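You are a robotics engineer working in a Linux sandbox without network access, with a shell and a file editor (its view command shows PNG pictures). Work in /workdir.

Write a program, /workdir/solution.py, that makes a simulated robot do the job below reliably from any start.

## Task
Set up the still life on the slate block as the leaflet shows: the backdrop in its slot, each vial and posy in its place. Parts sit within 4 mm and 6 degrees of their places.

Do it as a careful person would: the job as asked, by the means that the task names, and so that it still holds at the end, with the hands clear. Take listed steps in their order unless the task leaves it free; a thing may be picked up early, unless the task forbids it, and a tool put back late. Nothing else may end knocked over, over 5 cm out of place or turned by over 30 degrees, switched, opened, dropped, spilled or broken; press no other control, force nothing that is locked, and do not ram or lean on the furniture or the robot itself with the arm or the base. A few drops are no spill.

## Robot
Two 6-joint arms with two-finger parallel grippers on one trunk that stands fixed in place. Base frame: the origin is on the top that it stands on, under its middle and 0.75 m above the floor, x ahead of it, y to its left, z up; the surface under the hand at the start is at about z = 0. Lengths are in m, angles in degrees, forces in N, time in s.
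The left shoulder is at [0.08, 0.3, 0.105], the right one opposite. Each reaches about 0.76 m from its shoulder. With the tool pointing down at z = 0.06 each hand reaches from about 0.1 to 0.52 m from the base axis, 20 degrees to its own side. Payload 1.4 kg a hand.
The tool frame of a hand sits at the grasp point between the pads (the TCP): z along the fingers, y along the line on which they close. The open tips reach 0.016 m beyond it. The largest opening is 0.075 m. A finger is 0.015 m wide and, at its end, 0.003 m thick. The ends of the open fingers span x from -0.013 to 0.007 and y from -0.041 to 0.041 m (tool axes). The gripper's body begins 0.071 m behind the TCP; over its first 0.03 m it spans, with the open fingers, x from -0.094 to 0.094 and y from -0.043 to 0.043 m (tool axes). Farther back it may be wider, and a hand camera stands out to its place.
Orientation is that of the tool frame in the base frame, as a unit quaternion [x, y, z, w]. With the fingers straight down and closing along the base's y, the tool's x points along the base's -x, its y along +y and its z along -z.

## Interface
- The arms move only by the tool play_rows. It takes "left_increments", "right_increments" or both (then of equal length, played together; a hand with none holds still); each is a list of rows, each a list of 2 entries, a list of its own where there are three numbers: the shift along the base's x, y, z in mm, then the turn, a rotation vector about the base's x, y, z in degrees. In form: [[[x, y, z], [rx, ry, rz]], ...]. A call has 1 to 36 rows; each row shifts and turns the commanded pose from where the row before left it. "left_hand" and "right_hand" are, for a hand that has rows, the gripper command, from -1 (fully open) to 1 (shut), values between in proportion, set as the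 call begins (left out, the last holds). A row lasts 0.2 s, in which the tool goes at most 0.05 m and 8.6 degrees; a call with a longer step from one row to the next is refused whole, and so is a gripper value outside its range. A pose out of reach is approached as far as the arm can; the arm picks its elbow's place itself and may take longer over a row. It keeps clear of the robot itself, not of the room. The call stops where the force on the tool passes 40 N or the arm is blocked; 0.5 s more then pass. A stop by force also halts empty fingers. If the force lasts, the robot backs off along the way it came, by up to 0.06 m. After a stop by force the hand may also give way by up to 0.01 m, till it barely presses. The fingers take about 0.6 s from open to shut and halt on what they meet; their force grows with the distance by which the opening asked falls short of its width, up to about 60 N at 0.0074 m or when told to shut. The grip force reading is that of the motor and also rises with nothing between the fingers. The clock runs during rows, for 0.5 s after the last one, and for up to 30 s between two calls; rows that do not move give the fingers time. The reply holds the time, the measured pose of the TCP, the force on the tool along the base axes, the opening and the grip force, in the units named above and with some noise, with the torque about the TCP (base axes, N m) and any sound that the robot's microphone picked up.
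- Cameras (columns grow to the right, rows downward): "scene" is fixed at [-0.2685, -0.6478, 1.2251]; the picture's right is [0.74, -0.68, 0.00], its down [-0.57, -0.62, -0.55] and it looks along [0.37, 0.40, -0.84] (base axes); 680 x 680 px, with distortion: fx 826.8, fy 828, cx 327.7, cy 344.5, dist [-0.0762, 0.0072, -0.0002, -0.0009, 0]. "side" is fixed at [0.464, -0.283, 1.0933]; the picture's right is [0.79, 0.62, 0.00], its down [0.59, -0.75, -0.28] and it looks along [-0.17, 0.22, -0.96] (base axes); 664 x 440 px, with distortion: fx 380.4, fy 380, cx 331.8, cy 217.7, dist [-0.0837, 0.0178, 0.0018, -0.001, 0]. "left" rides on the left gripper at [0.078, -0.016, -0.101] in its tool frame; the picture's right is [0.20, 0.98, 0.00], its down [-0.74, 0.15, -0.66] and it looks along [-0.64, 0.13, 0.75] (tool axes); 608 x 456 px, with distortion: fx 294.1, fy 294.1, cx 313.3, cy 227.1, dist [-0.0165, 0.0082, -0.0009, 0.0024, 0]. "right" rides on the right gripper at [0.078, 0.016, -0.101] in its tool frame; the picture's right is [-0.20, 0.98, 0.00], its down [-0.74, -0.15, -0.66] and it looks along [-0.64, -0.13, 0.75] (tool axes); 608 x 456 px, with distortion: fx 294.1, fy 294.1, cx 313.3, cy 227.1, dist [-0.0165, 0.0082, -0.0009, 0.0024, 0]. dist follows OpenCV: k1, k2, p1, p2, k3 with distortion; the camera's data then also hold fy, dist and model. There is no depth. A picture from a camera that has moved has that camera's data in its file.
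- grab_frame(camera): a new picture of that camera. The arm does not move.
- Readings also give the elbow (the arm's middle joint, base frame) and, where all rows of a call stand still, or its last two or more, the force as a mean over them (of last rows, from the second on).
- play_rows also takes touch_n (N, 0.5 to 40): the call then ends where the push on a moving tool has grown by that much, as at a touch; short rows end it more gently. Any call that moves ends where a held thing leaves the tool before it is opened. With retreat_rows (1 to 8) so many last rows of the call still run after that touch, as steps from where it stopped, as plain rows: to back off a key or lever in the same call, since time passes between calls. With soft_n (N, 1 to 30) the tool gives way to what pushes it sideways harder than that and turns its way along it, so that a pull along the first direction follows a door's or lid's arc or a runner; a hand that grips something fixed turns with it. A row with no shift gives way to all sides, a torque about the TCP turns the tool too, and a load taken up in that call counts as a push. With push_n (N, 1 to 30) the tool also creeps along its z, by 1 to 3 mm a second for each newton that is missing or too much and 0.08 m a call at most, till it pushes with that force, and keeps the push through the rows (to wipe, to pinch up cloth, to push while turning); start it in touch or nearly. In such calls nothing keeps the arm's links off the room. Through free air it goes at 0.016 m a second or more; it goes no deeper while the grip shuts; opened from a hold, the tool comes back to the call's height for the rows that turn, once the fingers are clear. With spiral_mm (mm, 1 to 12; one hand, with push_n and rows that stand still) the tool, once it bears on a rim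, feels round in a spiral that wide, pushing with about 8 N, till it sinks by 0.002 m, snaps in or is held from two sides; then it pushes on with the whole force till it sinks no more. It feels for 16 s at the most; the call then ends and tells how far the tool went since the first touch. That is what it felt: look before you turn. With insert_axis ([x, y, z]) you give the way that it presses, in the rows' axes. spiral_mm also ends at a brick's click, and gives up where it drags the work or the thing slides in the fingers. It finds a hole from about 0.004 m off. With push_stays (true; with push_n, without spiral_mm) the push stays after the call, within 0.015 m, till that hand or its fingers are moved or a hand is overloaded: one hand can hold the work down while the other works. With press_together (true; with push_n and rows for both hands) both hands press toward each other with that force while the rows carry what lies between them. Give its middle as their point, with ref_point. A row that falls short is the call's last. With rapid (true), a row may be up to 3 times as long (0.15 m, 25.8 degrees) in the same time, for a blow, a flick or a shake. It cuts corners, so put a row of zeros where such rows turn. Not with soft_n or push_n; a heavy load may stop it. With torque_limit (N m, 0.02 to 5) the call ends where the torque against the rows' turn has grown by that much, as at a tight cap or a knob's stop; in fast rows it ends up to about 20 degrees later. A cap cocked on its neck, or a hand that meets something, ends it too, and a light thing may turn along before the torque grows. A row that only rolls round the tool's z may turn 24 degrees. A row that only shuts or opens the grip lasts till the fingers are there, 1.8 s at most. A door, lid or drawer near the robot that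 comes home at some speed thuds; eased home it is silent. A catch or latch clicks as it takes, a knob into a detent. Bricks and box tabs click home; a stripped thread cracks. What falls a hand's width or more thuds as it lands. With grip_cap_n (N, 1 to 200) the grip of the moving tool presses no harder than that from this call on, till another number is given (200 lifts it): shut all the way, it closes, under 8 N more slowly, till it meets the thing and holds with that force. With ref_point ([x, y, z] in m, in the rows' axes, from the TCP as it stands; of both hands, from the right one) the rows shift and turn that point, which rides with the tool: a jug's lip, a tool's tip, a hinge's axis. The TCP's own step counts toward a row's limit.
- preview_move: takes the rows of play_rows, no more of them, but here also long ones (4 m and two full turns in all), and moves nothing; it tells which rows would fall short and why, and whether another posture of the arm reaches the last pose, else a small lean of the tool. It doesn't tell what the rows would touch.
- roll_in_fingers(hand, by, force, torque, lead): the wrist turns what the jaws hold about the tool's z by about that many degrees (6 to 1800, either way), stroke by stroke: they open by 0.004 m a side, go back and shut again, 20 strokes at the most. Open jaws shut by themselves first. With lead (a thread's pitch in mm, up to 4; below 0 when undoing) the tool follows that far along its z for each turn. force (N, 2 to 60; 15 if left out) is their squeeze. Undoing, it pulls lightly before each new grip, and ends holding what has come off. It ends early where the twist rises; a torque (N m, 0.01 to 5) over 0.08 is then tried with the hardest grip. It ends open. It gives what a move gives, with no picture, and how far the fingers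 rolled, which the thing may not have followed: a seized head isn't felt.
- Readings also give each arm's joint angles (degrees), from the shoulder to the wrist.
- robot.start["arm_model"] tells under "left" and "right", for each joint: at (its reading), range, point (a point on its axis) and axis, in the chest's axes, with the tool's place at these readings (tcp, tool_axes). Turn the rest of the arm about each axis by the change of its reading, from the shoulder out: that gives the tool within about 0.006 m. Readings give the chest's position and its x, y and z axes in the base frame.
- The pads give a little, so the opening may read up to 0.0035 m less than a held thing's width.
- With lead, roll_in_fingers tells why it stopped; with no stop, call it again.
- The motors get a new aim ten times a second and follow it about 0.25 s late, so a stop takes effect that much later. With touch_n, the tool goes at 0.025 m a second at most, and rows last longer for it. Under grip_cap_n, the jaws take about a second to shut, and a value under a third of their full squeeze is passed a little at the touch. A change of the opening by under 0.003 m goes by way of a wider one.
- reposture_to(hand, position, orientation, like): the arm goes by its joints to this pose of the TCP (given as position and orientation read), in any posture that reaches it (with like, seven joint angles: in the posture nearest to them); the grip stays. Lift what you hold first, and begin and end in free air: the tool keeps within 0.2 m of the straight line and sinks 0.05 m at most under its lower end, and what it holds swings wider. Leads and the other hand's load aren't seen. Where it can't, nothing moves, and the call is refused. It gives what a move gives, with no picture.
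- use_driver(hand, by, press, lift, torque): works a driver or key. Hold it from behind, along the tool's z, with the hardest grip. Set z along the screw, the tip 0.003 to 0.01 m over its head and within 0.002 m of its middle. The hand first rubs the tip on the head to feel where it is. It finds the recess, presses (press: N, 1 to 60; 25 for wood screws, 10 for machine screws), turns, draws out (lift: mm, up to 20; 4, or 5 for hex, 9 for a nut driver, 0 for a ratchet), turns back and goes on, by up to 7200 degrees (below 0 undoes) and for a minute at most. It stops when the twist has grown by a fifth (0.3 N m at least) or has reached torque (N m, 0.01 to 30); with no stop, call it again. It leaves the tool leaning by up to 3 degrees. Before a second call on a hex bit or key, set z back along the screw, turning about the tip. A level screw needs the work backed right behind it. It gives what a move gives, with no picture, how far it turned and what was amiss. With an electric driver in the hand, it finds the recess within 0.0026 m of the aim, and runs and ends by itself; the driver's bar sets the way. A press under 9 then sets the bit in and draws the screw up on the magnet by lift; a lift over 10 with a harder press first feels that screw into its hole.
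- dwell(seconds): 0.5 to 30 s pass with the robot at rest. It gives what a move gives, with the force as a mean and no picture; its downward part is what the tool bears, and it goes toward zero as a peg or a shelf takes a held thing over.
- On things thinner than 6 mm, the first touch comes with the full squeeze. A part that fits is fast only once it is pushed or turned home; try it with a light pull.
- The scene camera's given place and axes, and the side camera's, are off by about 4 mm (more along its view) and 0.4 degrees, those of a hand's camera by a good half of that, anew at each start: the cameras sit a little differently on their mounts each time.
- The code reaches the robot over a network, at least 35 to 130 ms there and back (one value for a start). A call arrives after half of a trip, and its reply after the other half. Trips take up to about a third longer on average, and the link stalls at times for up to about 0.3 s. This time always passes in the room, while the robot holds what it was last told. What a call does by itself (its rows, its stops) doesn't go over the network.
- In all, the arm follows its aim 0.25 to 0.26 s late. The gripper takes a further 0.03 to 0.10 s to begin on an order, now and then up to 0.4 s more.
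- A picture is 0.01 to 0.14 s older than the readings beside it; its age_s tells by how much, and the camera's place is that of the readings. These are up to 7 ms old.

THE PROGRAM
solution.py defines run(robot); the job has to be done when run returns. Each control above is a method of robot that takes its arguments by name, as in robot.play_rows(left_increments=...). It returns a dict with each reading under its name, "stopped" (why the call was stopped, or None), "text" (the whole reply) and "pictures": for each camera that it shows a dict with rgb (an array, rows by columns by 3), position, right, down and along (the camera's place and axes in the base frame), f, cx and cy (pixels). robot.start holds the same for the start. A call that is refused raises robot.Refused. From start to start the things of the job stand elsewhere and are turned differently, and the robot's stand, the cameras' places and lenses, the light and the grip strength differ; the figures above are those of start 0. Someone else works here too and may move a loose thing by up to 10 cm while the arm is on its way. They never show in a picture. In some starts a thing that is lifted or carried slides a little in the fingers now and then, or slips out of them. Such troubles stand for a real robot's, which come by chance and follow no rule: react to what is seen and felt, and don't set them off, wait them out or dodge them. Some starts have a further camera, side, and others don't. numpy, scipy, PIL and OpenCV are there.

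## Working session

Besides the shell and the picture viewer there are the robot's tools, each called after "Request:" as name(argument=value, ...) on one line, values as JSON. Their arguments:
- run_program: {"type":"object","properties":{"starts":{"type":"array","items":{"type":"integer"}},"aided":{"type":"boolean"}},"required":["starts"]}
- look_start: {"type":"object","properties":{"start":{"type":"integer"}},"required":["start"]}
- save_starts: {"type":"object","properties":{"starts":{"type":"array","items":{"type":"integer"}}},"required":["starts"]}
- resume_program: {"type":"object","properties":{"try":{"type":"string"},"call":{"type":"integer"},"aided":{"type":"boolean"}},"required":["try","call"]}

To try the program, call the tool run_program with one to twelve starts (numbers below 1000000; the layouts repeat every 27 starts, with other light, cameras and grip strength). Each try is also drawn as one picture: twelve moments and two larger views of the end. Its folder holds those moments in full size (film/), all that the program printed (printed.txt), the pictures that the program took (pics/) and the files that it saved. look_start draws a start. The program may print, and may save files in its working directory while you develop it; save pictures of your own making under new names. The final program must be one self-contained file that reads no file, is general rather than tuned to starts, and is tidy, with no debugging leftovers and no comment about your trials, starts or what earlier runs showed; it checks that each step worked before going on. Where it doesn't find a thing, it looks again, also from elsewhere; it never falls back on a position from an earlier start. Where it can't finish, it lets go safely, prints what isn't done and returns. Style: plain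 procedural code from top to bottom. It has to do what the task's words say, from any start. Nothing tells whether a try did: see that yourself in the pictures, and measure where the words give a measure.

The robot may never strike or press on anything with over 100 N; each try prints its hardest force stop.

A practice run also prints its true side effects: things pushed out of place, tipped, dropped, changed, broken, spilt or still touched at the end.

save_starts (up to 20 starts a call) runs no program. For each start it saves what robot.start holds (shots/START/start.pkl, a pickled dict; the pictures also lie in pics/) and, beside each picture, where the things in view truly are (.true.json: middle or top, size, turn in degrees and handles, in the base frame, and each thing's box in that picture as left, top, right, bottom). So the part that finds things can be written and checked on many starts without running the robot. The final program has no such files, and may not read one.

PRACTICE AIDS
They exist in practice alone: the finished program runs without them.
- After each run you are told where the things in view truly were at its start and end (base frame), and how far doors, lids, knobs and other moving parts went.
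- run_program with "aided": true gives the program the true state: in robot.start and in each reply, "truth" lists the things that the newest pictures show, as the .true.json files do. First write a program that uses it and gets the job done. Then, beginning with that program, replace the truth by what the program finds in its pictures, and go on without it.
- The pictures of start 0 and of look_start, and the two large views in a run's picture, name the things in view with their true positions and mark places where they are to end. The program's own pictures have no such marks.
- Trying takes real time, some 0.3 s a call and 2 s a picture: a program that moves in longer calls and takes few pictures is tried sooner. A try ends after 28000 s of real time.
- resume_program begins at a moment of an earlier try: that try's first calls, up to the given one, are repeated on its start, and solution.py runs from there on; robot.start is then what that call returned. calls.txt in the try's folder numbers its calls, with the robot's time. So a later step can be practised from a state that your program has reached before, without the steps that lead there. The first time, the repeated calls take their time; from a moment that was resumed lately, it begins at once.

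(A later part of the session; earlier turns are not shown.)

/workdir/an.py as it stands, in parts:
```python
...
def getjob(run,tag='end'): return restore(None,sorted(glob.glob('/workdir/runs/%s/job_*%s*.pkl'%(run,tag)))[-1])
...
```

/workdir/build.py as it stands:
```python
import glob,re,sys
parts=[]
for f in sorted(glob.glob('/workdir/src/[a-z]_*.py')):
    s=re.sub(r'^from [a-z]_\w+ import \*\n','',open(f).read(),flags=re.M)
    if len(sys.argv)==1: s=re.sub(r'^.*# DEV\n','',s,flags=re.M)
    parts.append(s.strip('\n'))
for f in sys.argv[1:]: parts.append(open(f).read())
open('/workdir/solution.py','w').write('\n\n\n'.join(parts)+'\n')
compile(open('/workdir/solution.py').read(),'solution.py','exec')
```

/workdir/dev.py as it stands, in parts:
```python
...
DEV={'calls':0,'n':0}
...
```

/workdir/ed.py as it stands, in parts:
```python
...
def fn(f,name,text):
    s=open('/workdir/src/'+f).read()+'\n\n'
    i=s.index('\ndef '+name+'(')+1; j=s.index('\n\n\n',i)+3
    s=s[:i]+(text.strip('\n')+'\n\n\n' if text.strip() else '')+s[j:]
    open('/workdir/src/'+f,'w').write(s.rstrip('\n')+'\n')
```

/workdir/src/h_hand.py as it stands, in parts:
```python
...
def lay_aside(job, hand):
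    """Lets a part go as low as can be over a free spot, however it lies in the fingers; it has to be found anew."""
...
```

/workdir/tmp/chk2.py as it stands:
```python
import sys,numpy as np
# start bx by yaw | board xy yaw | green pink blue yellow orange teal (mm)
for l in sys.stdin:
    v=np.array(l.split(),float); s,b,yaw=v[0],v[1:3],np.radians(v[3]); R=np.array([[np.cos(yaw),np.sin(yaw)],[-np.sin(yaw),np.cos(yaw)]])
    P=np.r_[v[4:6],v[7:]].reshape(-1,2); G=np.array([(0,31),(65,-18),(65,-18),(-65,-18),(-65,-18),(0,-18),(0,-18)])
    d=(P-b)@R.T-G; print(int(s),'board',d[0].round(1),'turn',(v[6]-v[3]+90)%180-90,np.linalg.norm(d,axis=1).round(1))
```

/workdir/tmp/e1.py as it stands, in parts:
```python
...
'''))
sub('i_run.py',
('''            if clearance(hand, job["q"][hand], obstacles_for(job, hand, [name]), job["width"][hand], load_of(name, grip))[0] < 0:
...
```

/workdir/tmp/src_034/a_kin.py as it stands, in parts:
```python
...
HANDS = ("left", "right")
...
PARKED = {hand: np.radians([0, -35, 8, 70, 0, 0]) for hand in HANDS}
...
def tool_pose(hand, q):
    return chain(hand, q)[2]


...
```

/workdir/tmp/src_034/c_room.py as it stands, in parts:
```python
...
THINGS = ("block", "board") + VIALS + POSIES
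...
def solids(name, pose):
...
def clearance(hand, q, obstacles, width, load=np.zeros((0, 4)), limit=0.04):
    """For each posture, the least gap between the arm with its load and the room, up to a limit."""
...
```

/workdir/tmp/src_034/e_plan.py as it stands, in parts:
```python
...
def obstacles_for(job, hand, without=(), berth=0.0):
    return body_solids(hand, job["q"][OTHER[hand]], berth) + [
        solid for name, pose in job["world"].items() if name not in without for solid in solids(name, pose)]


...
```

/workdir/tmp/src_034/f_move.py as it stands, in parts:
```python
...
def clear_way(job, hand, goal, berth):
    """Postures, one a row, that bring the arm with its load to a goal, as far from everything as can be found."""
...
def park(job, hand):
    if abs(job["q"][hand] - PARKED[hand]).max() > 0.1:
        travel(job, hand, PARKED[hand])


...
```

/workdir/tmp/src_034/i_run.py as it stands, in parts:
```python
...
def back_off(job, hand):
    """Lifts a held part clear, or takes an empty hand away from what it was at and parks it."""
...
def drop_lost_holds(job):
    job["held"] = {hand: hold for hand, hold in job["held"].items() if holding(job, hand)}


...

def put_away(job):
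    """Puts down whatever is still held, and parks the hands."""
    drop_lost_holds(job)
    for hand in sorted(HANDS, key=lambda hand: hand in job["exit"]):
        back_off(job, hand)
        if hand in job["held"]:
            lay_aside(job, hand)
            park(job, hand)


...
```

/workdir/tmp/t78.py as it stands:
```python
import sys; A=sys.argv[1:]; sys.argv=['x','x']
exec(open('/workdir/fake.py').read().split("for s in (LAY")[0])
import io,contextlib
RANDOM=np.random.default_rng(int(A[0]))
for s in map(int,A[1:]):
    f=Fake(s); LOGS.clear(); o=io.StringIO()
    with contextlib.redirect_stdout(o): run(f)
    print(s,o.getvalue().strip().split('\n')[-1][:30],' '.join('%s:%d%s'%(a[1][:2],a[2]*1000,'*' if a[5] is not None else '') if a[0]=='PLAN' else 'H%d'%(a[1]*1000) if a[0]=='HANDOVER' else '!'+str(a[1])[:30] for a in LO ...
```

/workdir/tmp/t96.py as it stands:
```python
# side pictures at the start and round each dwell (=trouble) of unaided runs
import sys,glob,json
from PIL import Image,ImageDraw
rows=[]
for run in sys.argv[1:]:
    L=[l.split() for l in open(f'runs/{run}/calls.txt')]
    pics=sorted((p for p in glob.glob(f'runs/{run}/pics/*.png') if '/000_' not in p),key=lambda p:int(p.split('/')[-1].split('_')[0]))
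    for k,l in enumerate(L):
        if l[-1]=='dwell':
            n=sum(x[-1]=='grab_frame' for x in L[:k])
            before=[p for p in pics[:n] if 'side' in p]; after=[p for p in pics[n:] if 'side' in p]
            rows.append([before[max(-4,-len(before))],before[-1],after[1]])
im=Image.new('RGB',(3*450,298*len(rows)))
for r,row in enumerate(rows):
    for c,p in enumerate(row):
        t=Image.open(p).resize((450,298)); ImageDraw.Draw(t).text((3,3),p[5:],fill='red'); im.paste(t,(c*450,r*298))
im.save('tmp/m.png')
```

```bash
cd /workdir && python - <<'E'
from ed import *
fn('i_run.py','put_away','''
def stand_back(job, hand):
    """Swings a parked arm aside, should it hang over the still life."""
    postures = PARKED[hand] + np.outer((0, 0.3, -0.3, 0.6, -0.6, 0.9, -0.9), np.eye(6)[0])
    free = clearance(hand, postures, obstacles_for(job, hand), job["width"][hand]) > 0.035
    away = np.linalg.norm((tool_pose(hand, postures) - job["world"]["block"])[:, :2, 3], axis=1)
    best = np.argmax(free * np.minimum(away, 0.2))
    if away[0] < min(away[best], 0.2):
        try_travel(job, hand, postures[best])


def put_away(job):
    """Puts down whatever is still held, and takes the hands away."""
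    drop_lost_holds(job)
    for hand in sorted(HANDS, key=lambda hand: hand in job["exit"]):
        back_off(job, hand)
        if hand in job["held"]:
            lay_aside(job, hand)
            park(job, hand)
    if job["done"]:
        for hand in HANDS:
            stand_back(job, hand)
''')
E
cat > tmp/t99.py <<'E'
exec(open('/workdir/an.py').read())
def try_travel(job,hand,goal):
    way=clear_way(job,hand,goal,.035); ob=obstacles_for(job,hand)
    parts=[s for n in THINGS for s in solids(n,job['world'][n])]
    print(run[-10:],hand,goal[0].round(1),'rows',len(way),'min gap',clearance(hand,way,ob,job['width'][hand],limit=.2).min().round(3),'to parts',clearance(hand,np.array([PARKED[hand],goal]),parts,job['width'][hand],limit=.3).round(3))
for run in sorted(glob.glob('/workdir/runs/03[02]_*'))+sorted(glob.glob('/workdir/runs/025_*')):
    job=getjob(run.split('/')[-1]); assert max(abs(job['q'][h]-PARKED[h]).max() for h in HANDS)<.11
    for h in HANDS: stand_back(job,h)
E
OMP_NUM_THREADS=1 python tmp/t99.py; sed -n '/^def obstacles_for/,/^def /p' src/c_room.py
```

```text
0_start102 right -0.6 rows 7 min gap 0.052 to parts [0.06 0.06]
0_start106 right -0.6 rows 7 min gap 0.05 to parts [0.06 0.06]
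30_start96 left 0.6 rows 7 min gap 0.053 to parts [0.06 0.06]
30_start97 right -0.3 rows 5 min gap 0.05 to parts [0.05 0.05]
tart270000 right -0.6 rows 7 min gap 0.05 to parts [0.05 0.06]
tart270056 right -0.6 rows 7 min gap 0.049 to parts [0.06 0.06]
tart270140 right -0.3 rows 5 min gap 0.051 to parts [0.06 0.06]
tart270224 right -0.6 rows 7 min gap 0.052 to parts [0.05 0.06]
tart270336 right -0.6 rows 7 min gap 0.054 to parts [0.06 0.06]
tart270420 left 0.6 rows 7 min gap 0.055 to parts [0.06 0.06]
tart270532 right -0.3 rows 5 min gap 0.056 to parts [0.06 0.06]
5_start168 right 0.9 rows 10 min gap 0.053 to parts [0.05 0.06]
5_start170 right -0.6 rows 7 min gap 0.053 to parts [0.05 0.06]
5_start173 right -0.6 rows 7 min gap 0.052 to parts [0.06 0.06]
5_start177 left 0.6 rows 7 min gap 0.054 to parts [0.06 0.06]
5_start187 right -0.6 rows 7 min gap 0.052 to parts [0.05 0.06]
5_start188 left 0.6 rows 8 min gap 0.049 to parts [0.05 0.06]
```

```bash
cd /workdir && python build.py dev.py && OMP_NUM_THREADS=1 timeout 500 python tmp/t78.py 1 24 2>&1 | tail -4 | cut -c1-250; python build.py && python tmp/unused.py && grep -c "DEV" solution.py; awk 'length>140' solution.py | wc -l; diff solution.py tmp/solution_034.py; cp -r src tmp/src_035; cp solution.py tmp/solution_035.py
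```

```text
24 The still life is set up. bo:8 H8 bl:19 or:10 gr:9 te:9* te:9 ye:9* ye:7 pi:12* pi:12
unused ['run']
dups []
2387 138 0
0
0
1532,1533c1532
<     # A thing that is missed again and again may only be half hidden, so ever more cameras have to agree.
<     gone = [name for name in missed if sum(verdict[name] for verdict in verdicts) < -(job["alarms"][name] // 2)]
---
>     gone = [name for name in missed if sum(verdict[name] for verdict in verdicts) < 0]
1535d1533
<         job["alarms"][name] += 1
1742,1743c1740
<            "straightened": dict.fromkeys(THINGS, 0), "alarms": dict.fromkeys(THINGS, 0),
<            "hunches": {}, "unconfirmed": set(), "doubted": set(),
---
>            "straightened": dict.fromkeys(THINGS, 0), "hunches": {}, "unconfirmed": set(), "doubted": set(),
2340,2349d2336
< def stand_back(job, hand):
<     """Swings a parked arm aside, should it hang over the still life."""
<     postures = PARKED[hand] + np.outer((0, 0.3, -0.3, 0.6, -0.6, 0.9, -0.9), np.eye(6)[0])
<     free = clearance(hand, postures, obstacles_for(job, hand), job["width"][hand]) > 0.035
<     away = np.linalg.norm((tool_pose(hand, postures) - job["world"]["block"])[:, :2, 3], axis=1)
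<     best = np.argmax(free * np.minimum(away, 0.2))
<     if away[0] < min(away[best], 0.2):
<         try_travel(job, hand, postures[best])
< 
< 
2351c2338
<     """Puts down whatever is still held, and takes the hands away."""
---
>     """Puts down whatever is still held, and parks the hands."""
2358,2360d2344
<     if job["done"]:
<         for hand in HANDS:
<             stand_back(job, hand)
```

Request:
run_program(starts=[1360,1361,1363,1374,1353,1376,1364,1357,1352,1369,1365,1367])

```text
start 1360: the program ran to its end; ended at 872 s after 463 calls; force stops 0; side effects: none; picture: runs/035_start1360/film.png
truly, at the start (base frame, m): slate block middle [0.392, -0.129, 0.015], turned -101.0 degrees; backdrop board middle [0.443, 0.134, 0.116], turned -101.0 degrees; short glass vial middle [0.209, -0.085, 0.028], turned -104.0 degrees; pink dried posy middle [0.379, -0.373, 0.02], turned -91.0 degrees; medium glass vial middle [0.265, -0.217, 0.036], turned 162.0 degrees; yellow dried posy middle [0.309, -0.372, 0.02], turned -91.0 degrees; tall glass vial middle [0.306, 0.199, 0.044], turned -119.0 degrees; teal dried posy middle [0.449, -0.374, 0.02], turned -91.0 degrees; stem rest middle [0.381, -0.298, 0.007], turned -91.0 degrees; slotted block middle [0.445, 0.134, 0.013], turned -101.0 degrees; still life leaflet middle [0.617, -0.163, 0.133], turned -93.0 degrees; clear pane middle [0.276, 0.663, 0.095], turned -90.0 degrees; slotted block middle [0.277, 0.663, 0.013], turned -90.0 degrees
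truly, at the end (base frame, m): slate block middle [0.392, -0.129, 0.015], turned -101.0 degrees; backdrop board middle [0.422, -0.136, 0.118], turned -101.0 degrees; short glass vial middle [0.362, -0.189, 0.036], turned 118.0 degrees; pink dried posy middle [0.363, -0.189, 0.118], turned 43.0 degrees; medium glass vial middle [0.388, -0.061, 0.044], turned 79.0 degrees; yellow dried posy middle [0.387, -0.061, 0.118], turned 19.0 degrees; tall glass vial middle [0.374, -0.126, 0.052], turned -166.0 degrees; teal dried posy middle [0.375, -0.127, 0.118], turned 12.0 degrees; stem rest middle [0.381, -0.298, 0.007], turned -91.0 degrees; slotted block middle [0.444, 0.134, 0.013], turned -101.0 degrees; clear pane middle [0.276, 0.663, 0.095], turned -90.0 degrees; still life leaflet middle [0.617, -0.163, 0.133], turned -93.0 degrees
the teal posy isn't seen where it should be
The still life is set up.

start 1361: the program ran to its end; ended at 874 s after 440 calls; force stops 0; side effects: none; picture: runs/035_start1361/film.png
truly, at the start (base frame, m): slate block middle [0.329, -0.171, 0.015], turned -90.0 degrees; backdrop board middle [0.469, 0.136, 0.116], turned -109.0 degrees; short glass vial middle [0.486, -0.266, 0.028], turned -106.0 degrees; pink dried posy middle [0.392, -0.446, 0.02], turned -107.0 degrees; medium glass vial middle [0.321, 0.224, 0.036], turned -42.0 degrees; yellow dried posy middle [0.325, -0.425, 0.02], turned -107.0 degrees; tall glass vial middle [0.369, 0.146, 0.044], turned -90.0 degrees; teal dried posy middle [0.459, -0.467, 0.02], turned -107.0 degrees; slotted block middle [0.471, 0.135, 0.013], turned -109.0 degrees; stem rest middle [0.415, -0.374, 0.007], turned -107.0 degrees; clear pane middle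 [0.276, 0.663, 0.095], turned -90.0 degrees; slotted block middle [0.277, 0.663, 0.013], turned -90.0 degrees
truly, at the end (base frame, m): slate block middle [0.329, -0.171, 0.015], turned -90.0 degrees; backdrop board middle [0.361, -0.171, 0.118], turned -90.0 degrees; short glass vial middle [0.311, -0.236, 0.036], turned 26.0 degrees; pink dried posy middle [0.311, -0.237, 0.118], turned 72.0 degrees; medium glass vial middle [0.312, -0.107, 0.044], turned 66.0 degrees; yellow dried posy middle [0.312, -0.108, 0.118], turned -25.0 degrees; tall glass vial middle [0.312, -0.171, 0.052], turned -147.0 degrees; teal dried posy middle [0.312, -0.17, 0.118], turned 72.0 degrees; stem rest middle [0.415, -0.374, 0.007], turned -107.0 degrees; slotted block middle [0.47, 0.136, 0.013], turned -109.0 degrees; clear pane middle [0.276, 0.663, 0.095], turned -90.0 degrees
The still life is set up.

start 1363: the program ran to its end; ended at 1096 s after 575 calls; force stops 0; side effects: none; picture: runs/035_start1363/film.png
truly, at the start (base frame, m): slate block middle [0.224, -0.157, 0.015], turned 100.0 degrees; backdrop board middle [0.399, 0.187, 0.116], turned -58.0 degrees; short glass vial middle [0.318, -0.157, 0.028], turned 50.0 degrees; pink dried posy middle [0.319, -0.413, 0.02], turned -76.0 degrees; medium glass vial middle [0.335, -0.225, 0.036], turned -151.0 degrees; yellow dried posy middle [0.25, -0.429, 0.02], turned -76.0 degrees; tall glass vial middle [0.192, 0.182, 0.044], turned -123.0 degrees; teal dried posy middle [0.387, -0.396, 0.02], turned -76.0 degrees; slotted block middle [0.401, 0.188, 0.013], turned -58.0 degrees; stem rest middle [0.301, -0.34, 0.007], turned -76.0 degrees; still life leaflet middle [0.581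, -0.162, 0.133], turned -91.0 degrees; clear pane middle [0.226, 0.713, 0.095], turned -90.0 degrees
truly, at the end (base frame, m): slate block middle [0.224, -0.157, 0.015], turned 100.0 degrees; backdrop board middle [0.193, -0.161, 0.118], turned -80.0 degrees; short glass vial middle [0.231, -0.09, 0.036], turned 53.0 degrees; pink dried posy middle [0.231, -0.09, 0.118], turned -123.0 degrees; medium glass vial middle [0.253, -0.218, 0.044], turned 172.0 degrees; yellow dried posy middle [0.252, -0.219, 0.118], turned -134.0 degrees; tall glass vial middle [0.242, -0.153, 0.052], turned -149.0 degrees; teal dried posy middle [0.242, -0.153, 0.118], turned -128.0 degrees; stem rest middle [0.301, -0.34, 0.007], turned -76.0 degrees; slotted block middle [0.4, 0.188, 0.013], turned -58.0 degrees; still life leaflet middle [0.581, -0.162, 0.133], turned -91.0 degrees
The still life is set up.

start 1374: the program ran to its end; ended at 1288 s after 622 calls; force stops 0; side effects: none; picture: runs/035_start1374/film.png
truly, at the start (base frame, m): slate block middle [0.277, -0.24, 0.015], turned 63.0 degrees; backdrop board middle [0.252, 0.038, 0.116], turned -48.0 degrees; short glass vial middle [0.239, -0.083, 0.028], turned 167.0 degrees; pink dried posy middle [0.476, -0.388, 0.02], turned -56.0 degrees; medium glass vial middle [0.391, 0.009, 0.036], turned -65.0 degrees; yellow dried posy middle [0.418, -0.427, 0.02], turned -56.0 degrees; tall glass vial middle [0.113, 0.128, 0.044], turned -56.0 degrees; teal dried posy middle [0.535, -0.349, 0.02], turned -56.0 degrees; slotted block middle [0.253, 0.039, 0.013], turned -48.0 degrees; stem rest middle [0.435, -0.326, 0.007], turned -56.0 degrees; still life leaflet middle [0.528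, 0.061, 0.133], turned -46.0 degrees
truly, at the end (base frame, m): slate block middle [0.277, -0.24, 0.015], turned 63.0 degrees; backdrop board middle [0.25, -0.226, 0.118], turned -117.0 degrees; short glass vial middle [0.323, -0.19, 0.036], turned 43.0 degrees; pink dried posy middle [0.323, -0.192, 0.118], turned -123.0 degrees; medium glass vial middle [0.263, -0.306, 0.044], turned 48.0 degrees; yellow dried posy middle [0.263, -0.305, 0.118], turned 57.0 degrees; tall glass vial middle [0.293, -0.248, 0.052], turned -106.0 degrees; teal dried posy middle [0.293, -0.249, 0.118], turned 69.0 degrees; slotted block middle [0.253, 0.039, 0.013], turned -48.0 degrees; stem rest middle [0.435, -0.326, 0.007], turned -56.0 degrees; still life leaflet middle [0.528, 0.061, 0.133], turned -46.0 degrees
The still life is set up.

start 1353: the program ran to its end; ended at 1160 s after 617 calls; force stops 0; side effects: none; picture: runs/035_start1353/film.png
truly, at the start (base frame, m): slate block middle [0.436, -0.149, 0.015], turned 5.0 degrees; backdrop board middle [0.268, 0.134, 0.116], turned -55.0 degrees; short glass vial middle [0.323, -0.288, 0.028], turned 80.0 degrees; pink dried posy middle [0.549, -0.417, 0.02], turned -63.0 degrees; medium glass vial middle [0.294, -0.061, 0.036], turned -83.0 degrees; yellow dried posy middle [0.487, -0.448, 0.02], turned -63.0 degrees; tall glass vial middle [0.18, 0.018, 0.044], turned -47.0 degrees; teal dried posy middle [0.611, -0.385, 0.02], turned -63.0 degrees; slotted block middle [0.27, 0.135, 0.013], turned -55.0 degrees; still life leaflet middle [0.582, 0.034, 0.133], turned -45.0 degrees; stem rest middle [0.515, -0.35, 0.007], turned -63.0 degrees
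truly, at the end (base frame, m): slate block middle [0.436, -0.149, 0.015], turned 5.0 degrees; backdrop board middle [0.433, -0.118, 0.118], turned -175.0 degrees; short glass vial middle [0.503, -0.161, 0.036], turned 63.0 degrees; pink dried posy middle [0.503, -0.16, 0.118], turned 88.0 degrees; medium glass vial middle [0.373, -0.173, 0.044], turned 28.0 degrees; yellow dried posy middle [0.374, -0.174, 0.118], turned 48.0 degrees; tall glass vial middle [0.438, -0.167, 0.052], turned -107.0 degrees; teal dried posy middle [0.44, -0.167, 0.118], turned 77.0 degrees; slotted block middle [0.27, 0.135, 0.013], turned -55.0 degrees; stem rest middle [0.515, -0.35, 0.007], turned -63.0 degrees
the teal posy isn't seen where it should be
the pink posy isn't seen where it should be
the pink posy isn't seen where it should be
The still life is set up.

start 1376: the program ran to its end; ended at 1158 s after 603 calls; force stops 0; side effects: none; picture: runs/035_start1376/film.png
truly, at the start (base frame, m): slate block middle [0.299, 0.196, 0.015], turned 158.0 degrees; backdrop board middle [0.466, 0.43, 0.116], turned -63.0 degrees; short glass vial middle [0.306, 0.364, 0.028], turned 10.0 degrees; pink dried posy middle [0.431, -0.193, 0.02], turned -122.0 degrees; medium glass vial middle [0.448, 0.298, 0.036], turned -115.0 degrees; yellow dried posy middle [0.371, -0.156, 0.02], turned -122.0 degrees; tall glass vial middle [0.381, 0.432, 0.044], turned -93.0 degrees; teal dried posy middle [0.49, -0.23, 0.02], turned -122.0 degrees; stem rest middle [0.47, -0.129, 0.007], turned -122.0 degrees; slotted block middle [0.463, 0.428, 0.013], turned -63.0 degrees; clear pane middle [0.276, 0.963, 0.095], turned -90.0 degrees; slotted block middle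 [0.277, 0.963, 0.013], turned -90.0 degrees
truly, at the end (base frame, m): slate block middle [0.299, 0.196, 0.015], turned 158.0 degrees; backdrop board middle [0.287, 0.168, 0.118], turned -21.0 degrees; short glass vial middle [0.245, 0.237, 0.036], turned -33.0 degrees; pink dried posy middle [0.247, 0.237, 0.118], turned -59.0 degrees; medium glass vial middle [0.366, 0.189, 0.044], turned 91.0 degrees; yellow dried posy middle [0.367, 0.189, 0.118], turned -59.0 degrees; tall glass vial middle [0.306, 0.214, 0.052], turned -164.0 degrees; teal dried posy middle [0.306, 0.215, 0.118], turned -60.0 degrees; slotted block middle [0.478, 0.43, 0.013], turned -52.0 degrees; stem rest middle [0.47, -0.129, 0.007], turned -122.0 degrees
The still life is set up.

start 1364: the program ran to its end; ended at 991 s after 521 calls; force stops 0; side effects: none; picture: runs/035_start1364/film.png
truly, at the start (base frame, m): slate block middle [0.25, -0.21, 0.015], turned -161.0 degrees; backdrop board middle [0.587, 0.092, 0.116], turned -117.0 degrees; short glass vial middle [0.303, -0.105, 0.028], turned -4.0 degrees; pink dried posy middle [0.307, -0.497, 0.02], turned -113.0 degrees; medium glass vial middle [0.391, -0.05, 0.036], turned 153.0 degrees; yellow dried posy middle [0.243, -0.47, 0.02], turned -113.0 degrees; tall glass vial middle [0.285, 0.19, 0.044], turned -51.0 degrees; teal dried posy middle [0.371, -0.525, 0.02], turned -113.0 degrees; still life leaflet middle [0.584, -0.273, 0.133], turned -91.0 degrees; stem rest middle [0.336, -0.428, 0.007], turned -113.0 degrees; slotted block middle [0.589, 0.091, 0.013], turned -117.0 degrees; clear pane middle [0.276, 0.663, 0.095], turned -90.0 degrees; slotted block middle [0.277, 0.663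, 0.013], turned -90.0 degrees
truly, at the end (base frame, m): slate block middle [0.25, -0.21, 0.015], turned -161.0 degrees; backdrop board middle [0.259, -0.239, 0.118], turned -161.0 degrees; short glass vial middle [0.182, -0.214, 0.036], turned -11.0 degrees; pink dried posy middle [0.182, -0.215, 0.118], turned -74.0 degrees; medium glass vial middle [0.306, -0.172, 0.044], turned 129.0 degrees; yellow dried posy middle [0.307, -0.172, 0.118], turned -5.0 degrees; tall glass vial middle [0.244, -0.193, 0.052], turned -68.0 degrees; teal dried posy middle [0.245, -0.193, 0.118], turned -5.0 degrees; stem rest middle [0.336, -0.428, 0.007], turned -113.0 degrees; clear pane middle [0.276, 0.663, 0.095], turned -90.0 degrees; still life leaflet middle [0.584, -0.273, 0.133], turned -91.0 degrees
The still life is set up.

start 1357: the program ran to its end; ended at 1107 s after 570 calls; force stops 0; side effects: none; picture: runs/035_start1357/film.png
truly, at the start (base frame, m): slate block middle [0.247, -0.383, 0.015], turned 129.0 degrees; backdrop board middle [0.221, 0.098, 0.116], turned -67.0 degrees; short glass vial middle [0.385, -0.124, 0.028], turned 90.0 degrees; pink dried posy middle [0.543, -0.274, 0.02], turned -34.0 degrees; medium glass vial middle [0.329, -0.229, 0.036], turned -12.0 degrees; yellow dried posy middle [0.504, -0.333, 0.02], turned -34.0 degrees; tall glass vial middle [0.072, 0.08, 0.044], turned -37.0 degrees; teal dried posy middle [0.582, -0.216, 0.02], turned -34.0 degrees; stem rest middle [0.481, -0.233, 0.007], turned -34.0 degrees; slotted block middle [0.223, 0.099, 0.013], turned -67.0 degrees; still life leaflet middle [0.583, 0.021, 0.133], turned -46.0 degrees
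truly, at the end (base frame, m): slate block middle [0.247, -0.383, 0.015], turned 129.0 degrees; backdrop board middle [0.222, -0.401, 0.118], turned 129.0 degrees; short glass vial middle [0.22, -0.32, 0.036], turned 58.0 degrees; pink dried posy middle [0.219, -0.321, 0.118], turned -81.0 degrees; medium glass vial middle [0.301, -0.422, 0.044], turned -45.0 degrees; yellow dried posy middle [0.302, -0.423, 0.118], turned -88.0 degrees; tall glass vial middle [0.26, -0.371, 0.052], turned 92.0 degrees; teal dried posy middle [0.26, -0.37, 0.118], turned -63.0 degrees; slotted block middle [0.222, 0.098, 0.013], turned -66.0 degrees; stem rest middle [0.481, -0.233, 0.007], turned -34.0 degrees
The still life is set up.

start 1352: the program ran to its end; ended at 1244 s after 627 calls; force stops 0; side effects: none; picture: runs/035_start1352/film.png
truly, at the start (base frame, m): slate block middle [0.196, -0.172, 0.015], turned 116.0 degrees; backdrop board middle [0.286, 0.146, 0.116], turned -12.0 degrees; short glass vial middle [0.419, -0.075, 0.028], turned -178.0 degrees; pink dried posy middle [0.489, -0.436, 0.02], turned -14.0 degrees; medium glass vial middle [0.36, -0.073, 0.036], turned -41.0 degrees; yellow dried posy middle [0.472, -0.504, 0.02], turned -14.0 degrees; tall glass vial middle [0.099, 0.067, 0.044], turned -41.0 degrees; teal dried posy middle [0.506, -0.368, 0.02], turned -14.0 degrees; slotted block middle [0.286, 0.148, 0.013], turned -12.0 degrees; stem rest middle [0.416, -0.418, 0.007], turned -14.0 degrees; still life leaflet middle [0.56, -0.025, 0.133], turned -44.0 degrees
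truly, at the end (base frame, m): slate block middle [0.196, -0.172, 0.015], turned 116.0 degrees; backdrop board middle [0.167, -0.184, 0.118], turned -64.0 degrees; short glass vial middle [0.183, -0.106, 0.036], turned 42.0 degrees; pink dried posy middle [0.182, -0.106, 0.118], turned -80.0 degrees; medium glass vial middle [0.24, -0.223, 0.044], turned -121.0 degrees; yellow dried posy middle [0.24, -0.222, 0.118], turned -136.0 degrees; tall glass vial middle [0.212, -0.163, 0.052], turned -28.0 degrees; teal dried posy middle [0.213, -0.164, 0.118], turned -130.0 degrees; slotted block middle [0.288, 0.149, 0.013], turned -12.0 degrees; stem rest middle [0.416, -0.418, 0.007], turned -14.0 degrees
the yellow posy isn't seen where it should be
The still life is set up.

start 1369: the program ran to its end; ended at 1139 s after 583 calls; force stops 0; side effects: none; picture: runs/035_start1369/film.png
truly, at the start (base frame, m): slate block middle [0.275, -0.107, 0.015], turned 133.0 degrees; backdrop board middle [0.472, 0.219, 0.116], turned -82.0 degrees; short glass vial middle [0.347, 0.139, 0.028], turned 126.0 degrees; pink dried posy middle [0.366, -0.387, 0.02], turned -105.0 degrees; medium glass vial middle [0.602, 0.157, 0.036], turned -163.0 degrees; yellow dried posy middle [0.299, -0.369, 0.02], turned -105.0 degrees; tall glass vial middle [0.352, 0.241, 0.044], turned -77.0 degrees; teal dried posy middle [0.434, -0.405, 0.02], turned -105.0 degrees; stem rest middle [0.386, -0.314, 0.007], turned -105.0 degrees; slotted block middle [0.474, 0.219, 0.013], turned -82.0 degrees; still life leaflet middle [0.611, -0.134, 0.133], turned -93.0 degrees
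truly, at the end (base frame, m): slate block middle [0.275, -0.107, 0.015], turned 133.0 degrees; backdrop board middle [0.252, -0.127, 0.118], turned -47.0 degrees; short glass vial middle [0.244, -0.046, 0.036], turned -44.0 degrees; pink dried posy middle [0.244, -0.046, 0.118], turned -118.0 degrees; medium glass vial middle [0.333, -0.142, 0.044], turned 91.0 degrees; yellow dried posy middle [0.333, -0.141, 0.118], turned -119.0 degrees; tall glass vial middle [0.288, -0.094, 0.052], turned -119.0 degrees; teal dried posy middle [0.29, -0.095, 0.118], turned -119.0 degrees; stem rest middle [0.386, -0.314, 0.007], turned -105.0 degrees; slotted block middle [0.472, 0.218, 0.013], turned -82.0 degrees
The still life is set up.

start 1365: the program ran to its end; ended at 1054 s after 516 calls; force stops 0; side effects: none; picture: runs/035_start1365/film.png
truly, at the start (base frame, m): slate block middle [0.256, 0.213, 0.015], turned -154.0 degrees; backdrop board middle [0.437, 0.369, 0.117], turned -105.0 degrees; short glass vial middle [0.262, 0.464, 0.028], turned -102.0 degrees; pink dried posy middle [0.333, -0.284, 0.02], turned -93.0 degrees; medium glass vial middle [0.278, -0.017, 0.036], turned -22.0 degrees; yellow dried posy middle [0.263, -0.28, 0.02], turned -93.0 degrees; tall glass vial middle [0.257, 0.328, 0.044], turned -67.0 degrees; teal dried posy middle [0.403, -0.288, 0.02], turned -93.0 degrees; stem rest middle [0.337, -0.21, 0.007], turned -93.0 degrees; slotted block middle [0.444, 0.369, 0.014], turned -105.0 degrees; still life leaflet middle [0.628, 0.044, 0.133], turned -89.0 degrees
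truly, at the end (base frame, m): slate block middle [0.256, 0.213, 0.015], turned -154.0 degrees; backdrop board middle [0.269, 0.185, 0.118], turned -154.0 degrees; short glass vial middle [0.19, 0.201, 0.036], turned -126.0 degrees; pink dried posy middle [0.19, 0.199, 0.118], turned 25.0 degrees; medium glass vial middle [0.307, 0.258, 0.044], turned -57.0 degrees; yellow dried posy middle [0.308, 0.258, 0.118], turned -52.0 degrees; tall glass vial middle [0.249, 0.229, 0.052], turned -69.0 degrees; teal dried posy middle [0.25, 0.23, 0.118], turned -63.0 degrees; stem rest middle [0.337, -0.21, 0.007], turned -93.0 degrees; slotted block middle [0.442, 0.365, 0.013], turned -106.0 degrees
The still life is set up.

start 1367: the program ran to its end; ended at 1031 s after 527 calls; force stops 0; side effects: none; picture: runs/035_start1367/film.png
truly, at the start (base frame, m): slate block middle [0.326, -0.21, 0.015], turned -142.0 degrees; backdrop board middle [0.215, 0.024, 0.116], turned -6.0 degrees; short glass vial middle [0.273, 0.184, 0.028], turned 150.0 degrees; pink dried posy middle [0.496, -0.292, 0.02], turned -45.0 degrees; medium glass vial middle [0.103, -0.004, 0.036], turned -92.0 degrees; yellow dried posy middle [0.446, -0.342, 0.02], turned -45.0 degrees; tall glass vial middle [0.163, 0.143, 0.044], turned -62.0 degrees; teal dried posy middle [0.546, -0.243, 0.02], turned -45.0 degrees; stem rest middle [0.443, -0.239, 0.007], turned -45.0 degrees; slotted block middle [0.215, 0.025, 0.013], turned -6.0 degrees; still life leaflet middle [0.617, -0.02, 0.133], turned -47.0 degrees
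truly, at the end (base frame, m): slate block middle [0.326, -0.21, 0.015], turned -142.0 degrees; backdrop board middle [0.344, -0.235, 0.118], turned -142.0 degrees; short glass vial middle [0.264, -0.236, 0.036], turned -45.0 degrees; pink dried posy middle [0.263, -0.237, 0.118], turned -21.0 degrees; medium glass vial middle [0.366, -0.156, 0.044], turned 16.0 degrees; yellow dried posy middle [0.366, -0.154, 0.118], turned -16.0 degrees; tall glass vial middle [0.314, -0.196, 0.052], turned 92.0 degrees; teal dried posy middle [0.314, -0.197, 0.118], turned -34.0 degrees; stem rest middle [0.443, -0.239, 0.007], turned -45.0 degrees; slotted block middle [0.214, 0.029, 0.013], turned -6.0 degrees
the teal posy isn't seen where it should be
The still life is set up.
```

```bash
cd /workdir && python tmp/chk2.py <<'E'
1360 392 -129 -101 422 -136 -101 362 -189 363 -189 388 -61 387 -61 374 -126 375 -127
1361 329 -171 -90 361 -171 -90 311 -236 311 -237 312 -107 312 -108 312 -171 312 -170
1363 224 -157 100 193 -161 -80 231 -90 231 -90 253 -218 252 -219 242 -153 242 -153
1374 277 -240 63 250 -226 -117 323 -190 323 -192 263 -306 263 -305 293 -248 293 -249
1353 436 -149 5 433 -118 -175 503 -161 503 -160 373 -173 374 -174 438 -167 440 -167
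1376 299 196 158 287 168 -21 245 237 247 237 366 189 367 189 306 214 306 215
1364 250 -210 -161 259 -239 -161 182 -214 182 -215 306 -172 307 -172 244 -193 245 -193
1357 247 -383 129 222 -401 129 220 -320 219 -321 301 -422 302 -423 260 -371 260 -370
1352 196 -172 116 167 -184 -64 183 -106 182 -106 240 -223 240 -222 212 -163 213 -164
1369 275 -107 133 252 -127 -47 244 -46 244 -46 333 -142 333 -141 288 -94 290 -95
1365 256 213 -154 269 185 -154 190 201 190 199 307 258 308 258 249 229 250 230
1367 326 -210 -142 344 -235 -142 264 -236 263 -237 366 -156 366 -154 314 -196 314 -197
E
sed -i 's/450,298/400,265/g; s/450/400/g; s/298/265/g' tmp/t96.py; python tmp/t96.py 035_start1360 035_start1353 035_start1352 035_start1367; cmp solution.py runs/035_start1360/solution.py && echo same
```

```text
1360 board [ 1.1 -0.2] turn 0.0 [1.2 0.4 1.1 1.5 0.8 0.5 1.6]
1361 board [0. 1.] turn 0.0 [1.  0.  1.  1.4 2.2 1.  1.4]
1363 board [1.4 0.2] turn 0.0 [1.5 0.6 0.6 0.1 1.5 0.9 0.9]
1374 board [ 0.2 -0.6] turn 0.0 [0.6 0.5 1.8 0.5 1.2 0.2 0.8]
1353 board [-0.3  0.1] turn 0.0 [0.3 0.7 1.4 0.4 1.8 0.4 2.4]
1376 board [ 0.6 -0.5] turn 1.0 [0.8 0.5 1.5 0.7 1.2 1.3 2.3]
1364 board [ 0.9 -0.6] turn 0.0 [1.1 0.7 1.1 0.4 1.4 0.1 0.9]
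1357 board [ 1.7 -0.2] turn 0.0 [1.8 1.2 1.1 0.9 0.8 1.2 1.9]
1352 board [1.9 0.3] turn 0.0 [2.  0.8 1.7 0.8 0.9 1.1 0.8]
1369 board [ 1.1 -0.5] turn 0.0 [1.2 1.2 1.2 0.6 1.4 0.7 1.9]
1365 board [ 0.6 -0.1] turn 0.0 [0.6 0.4 1.7 0.6 1.5 0.9 2.1]
1367 board [ 1.2 -0.2] turn 0.0 [1.2 0.3 1.4 0.2 1.8 0.9 1.5]
same
```

View /workdir/tmp/m.png

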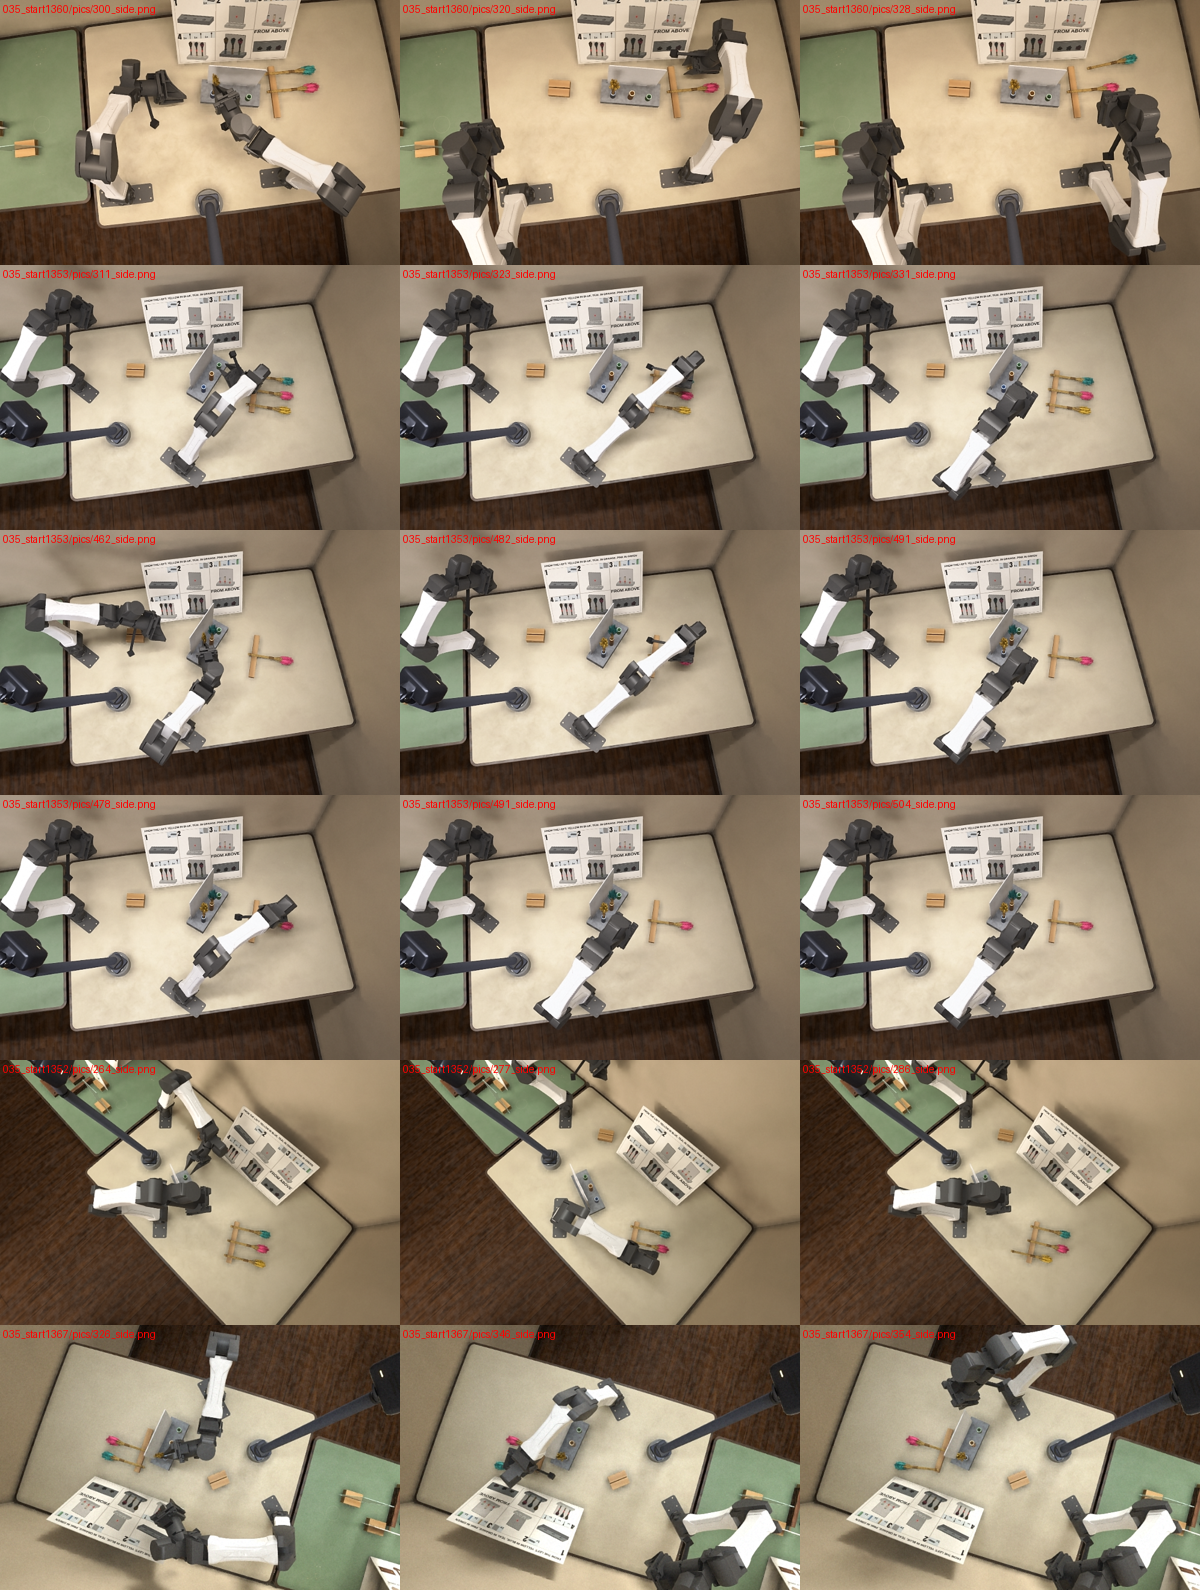

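View /workdir/runs/035_start1376/film.png

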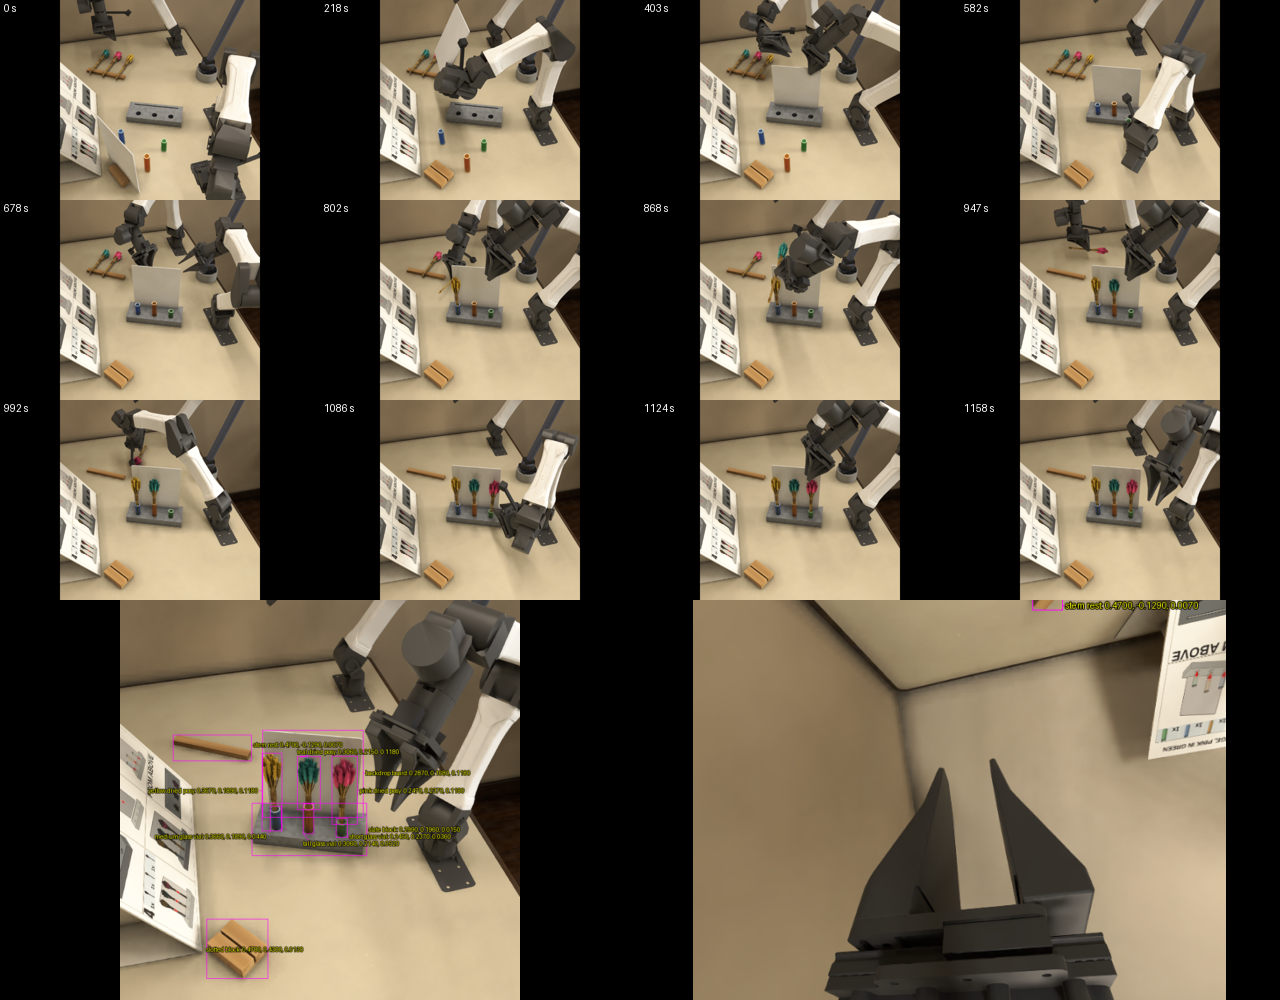

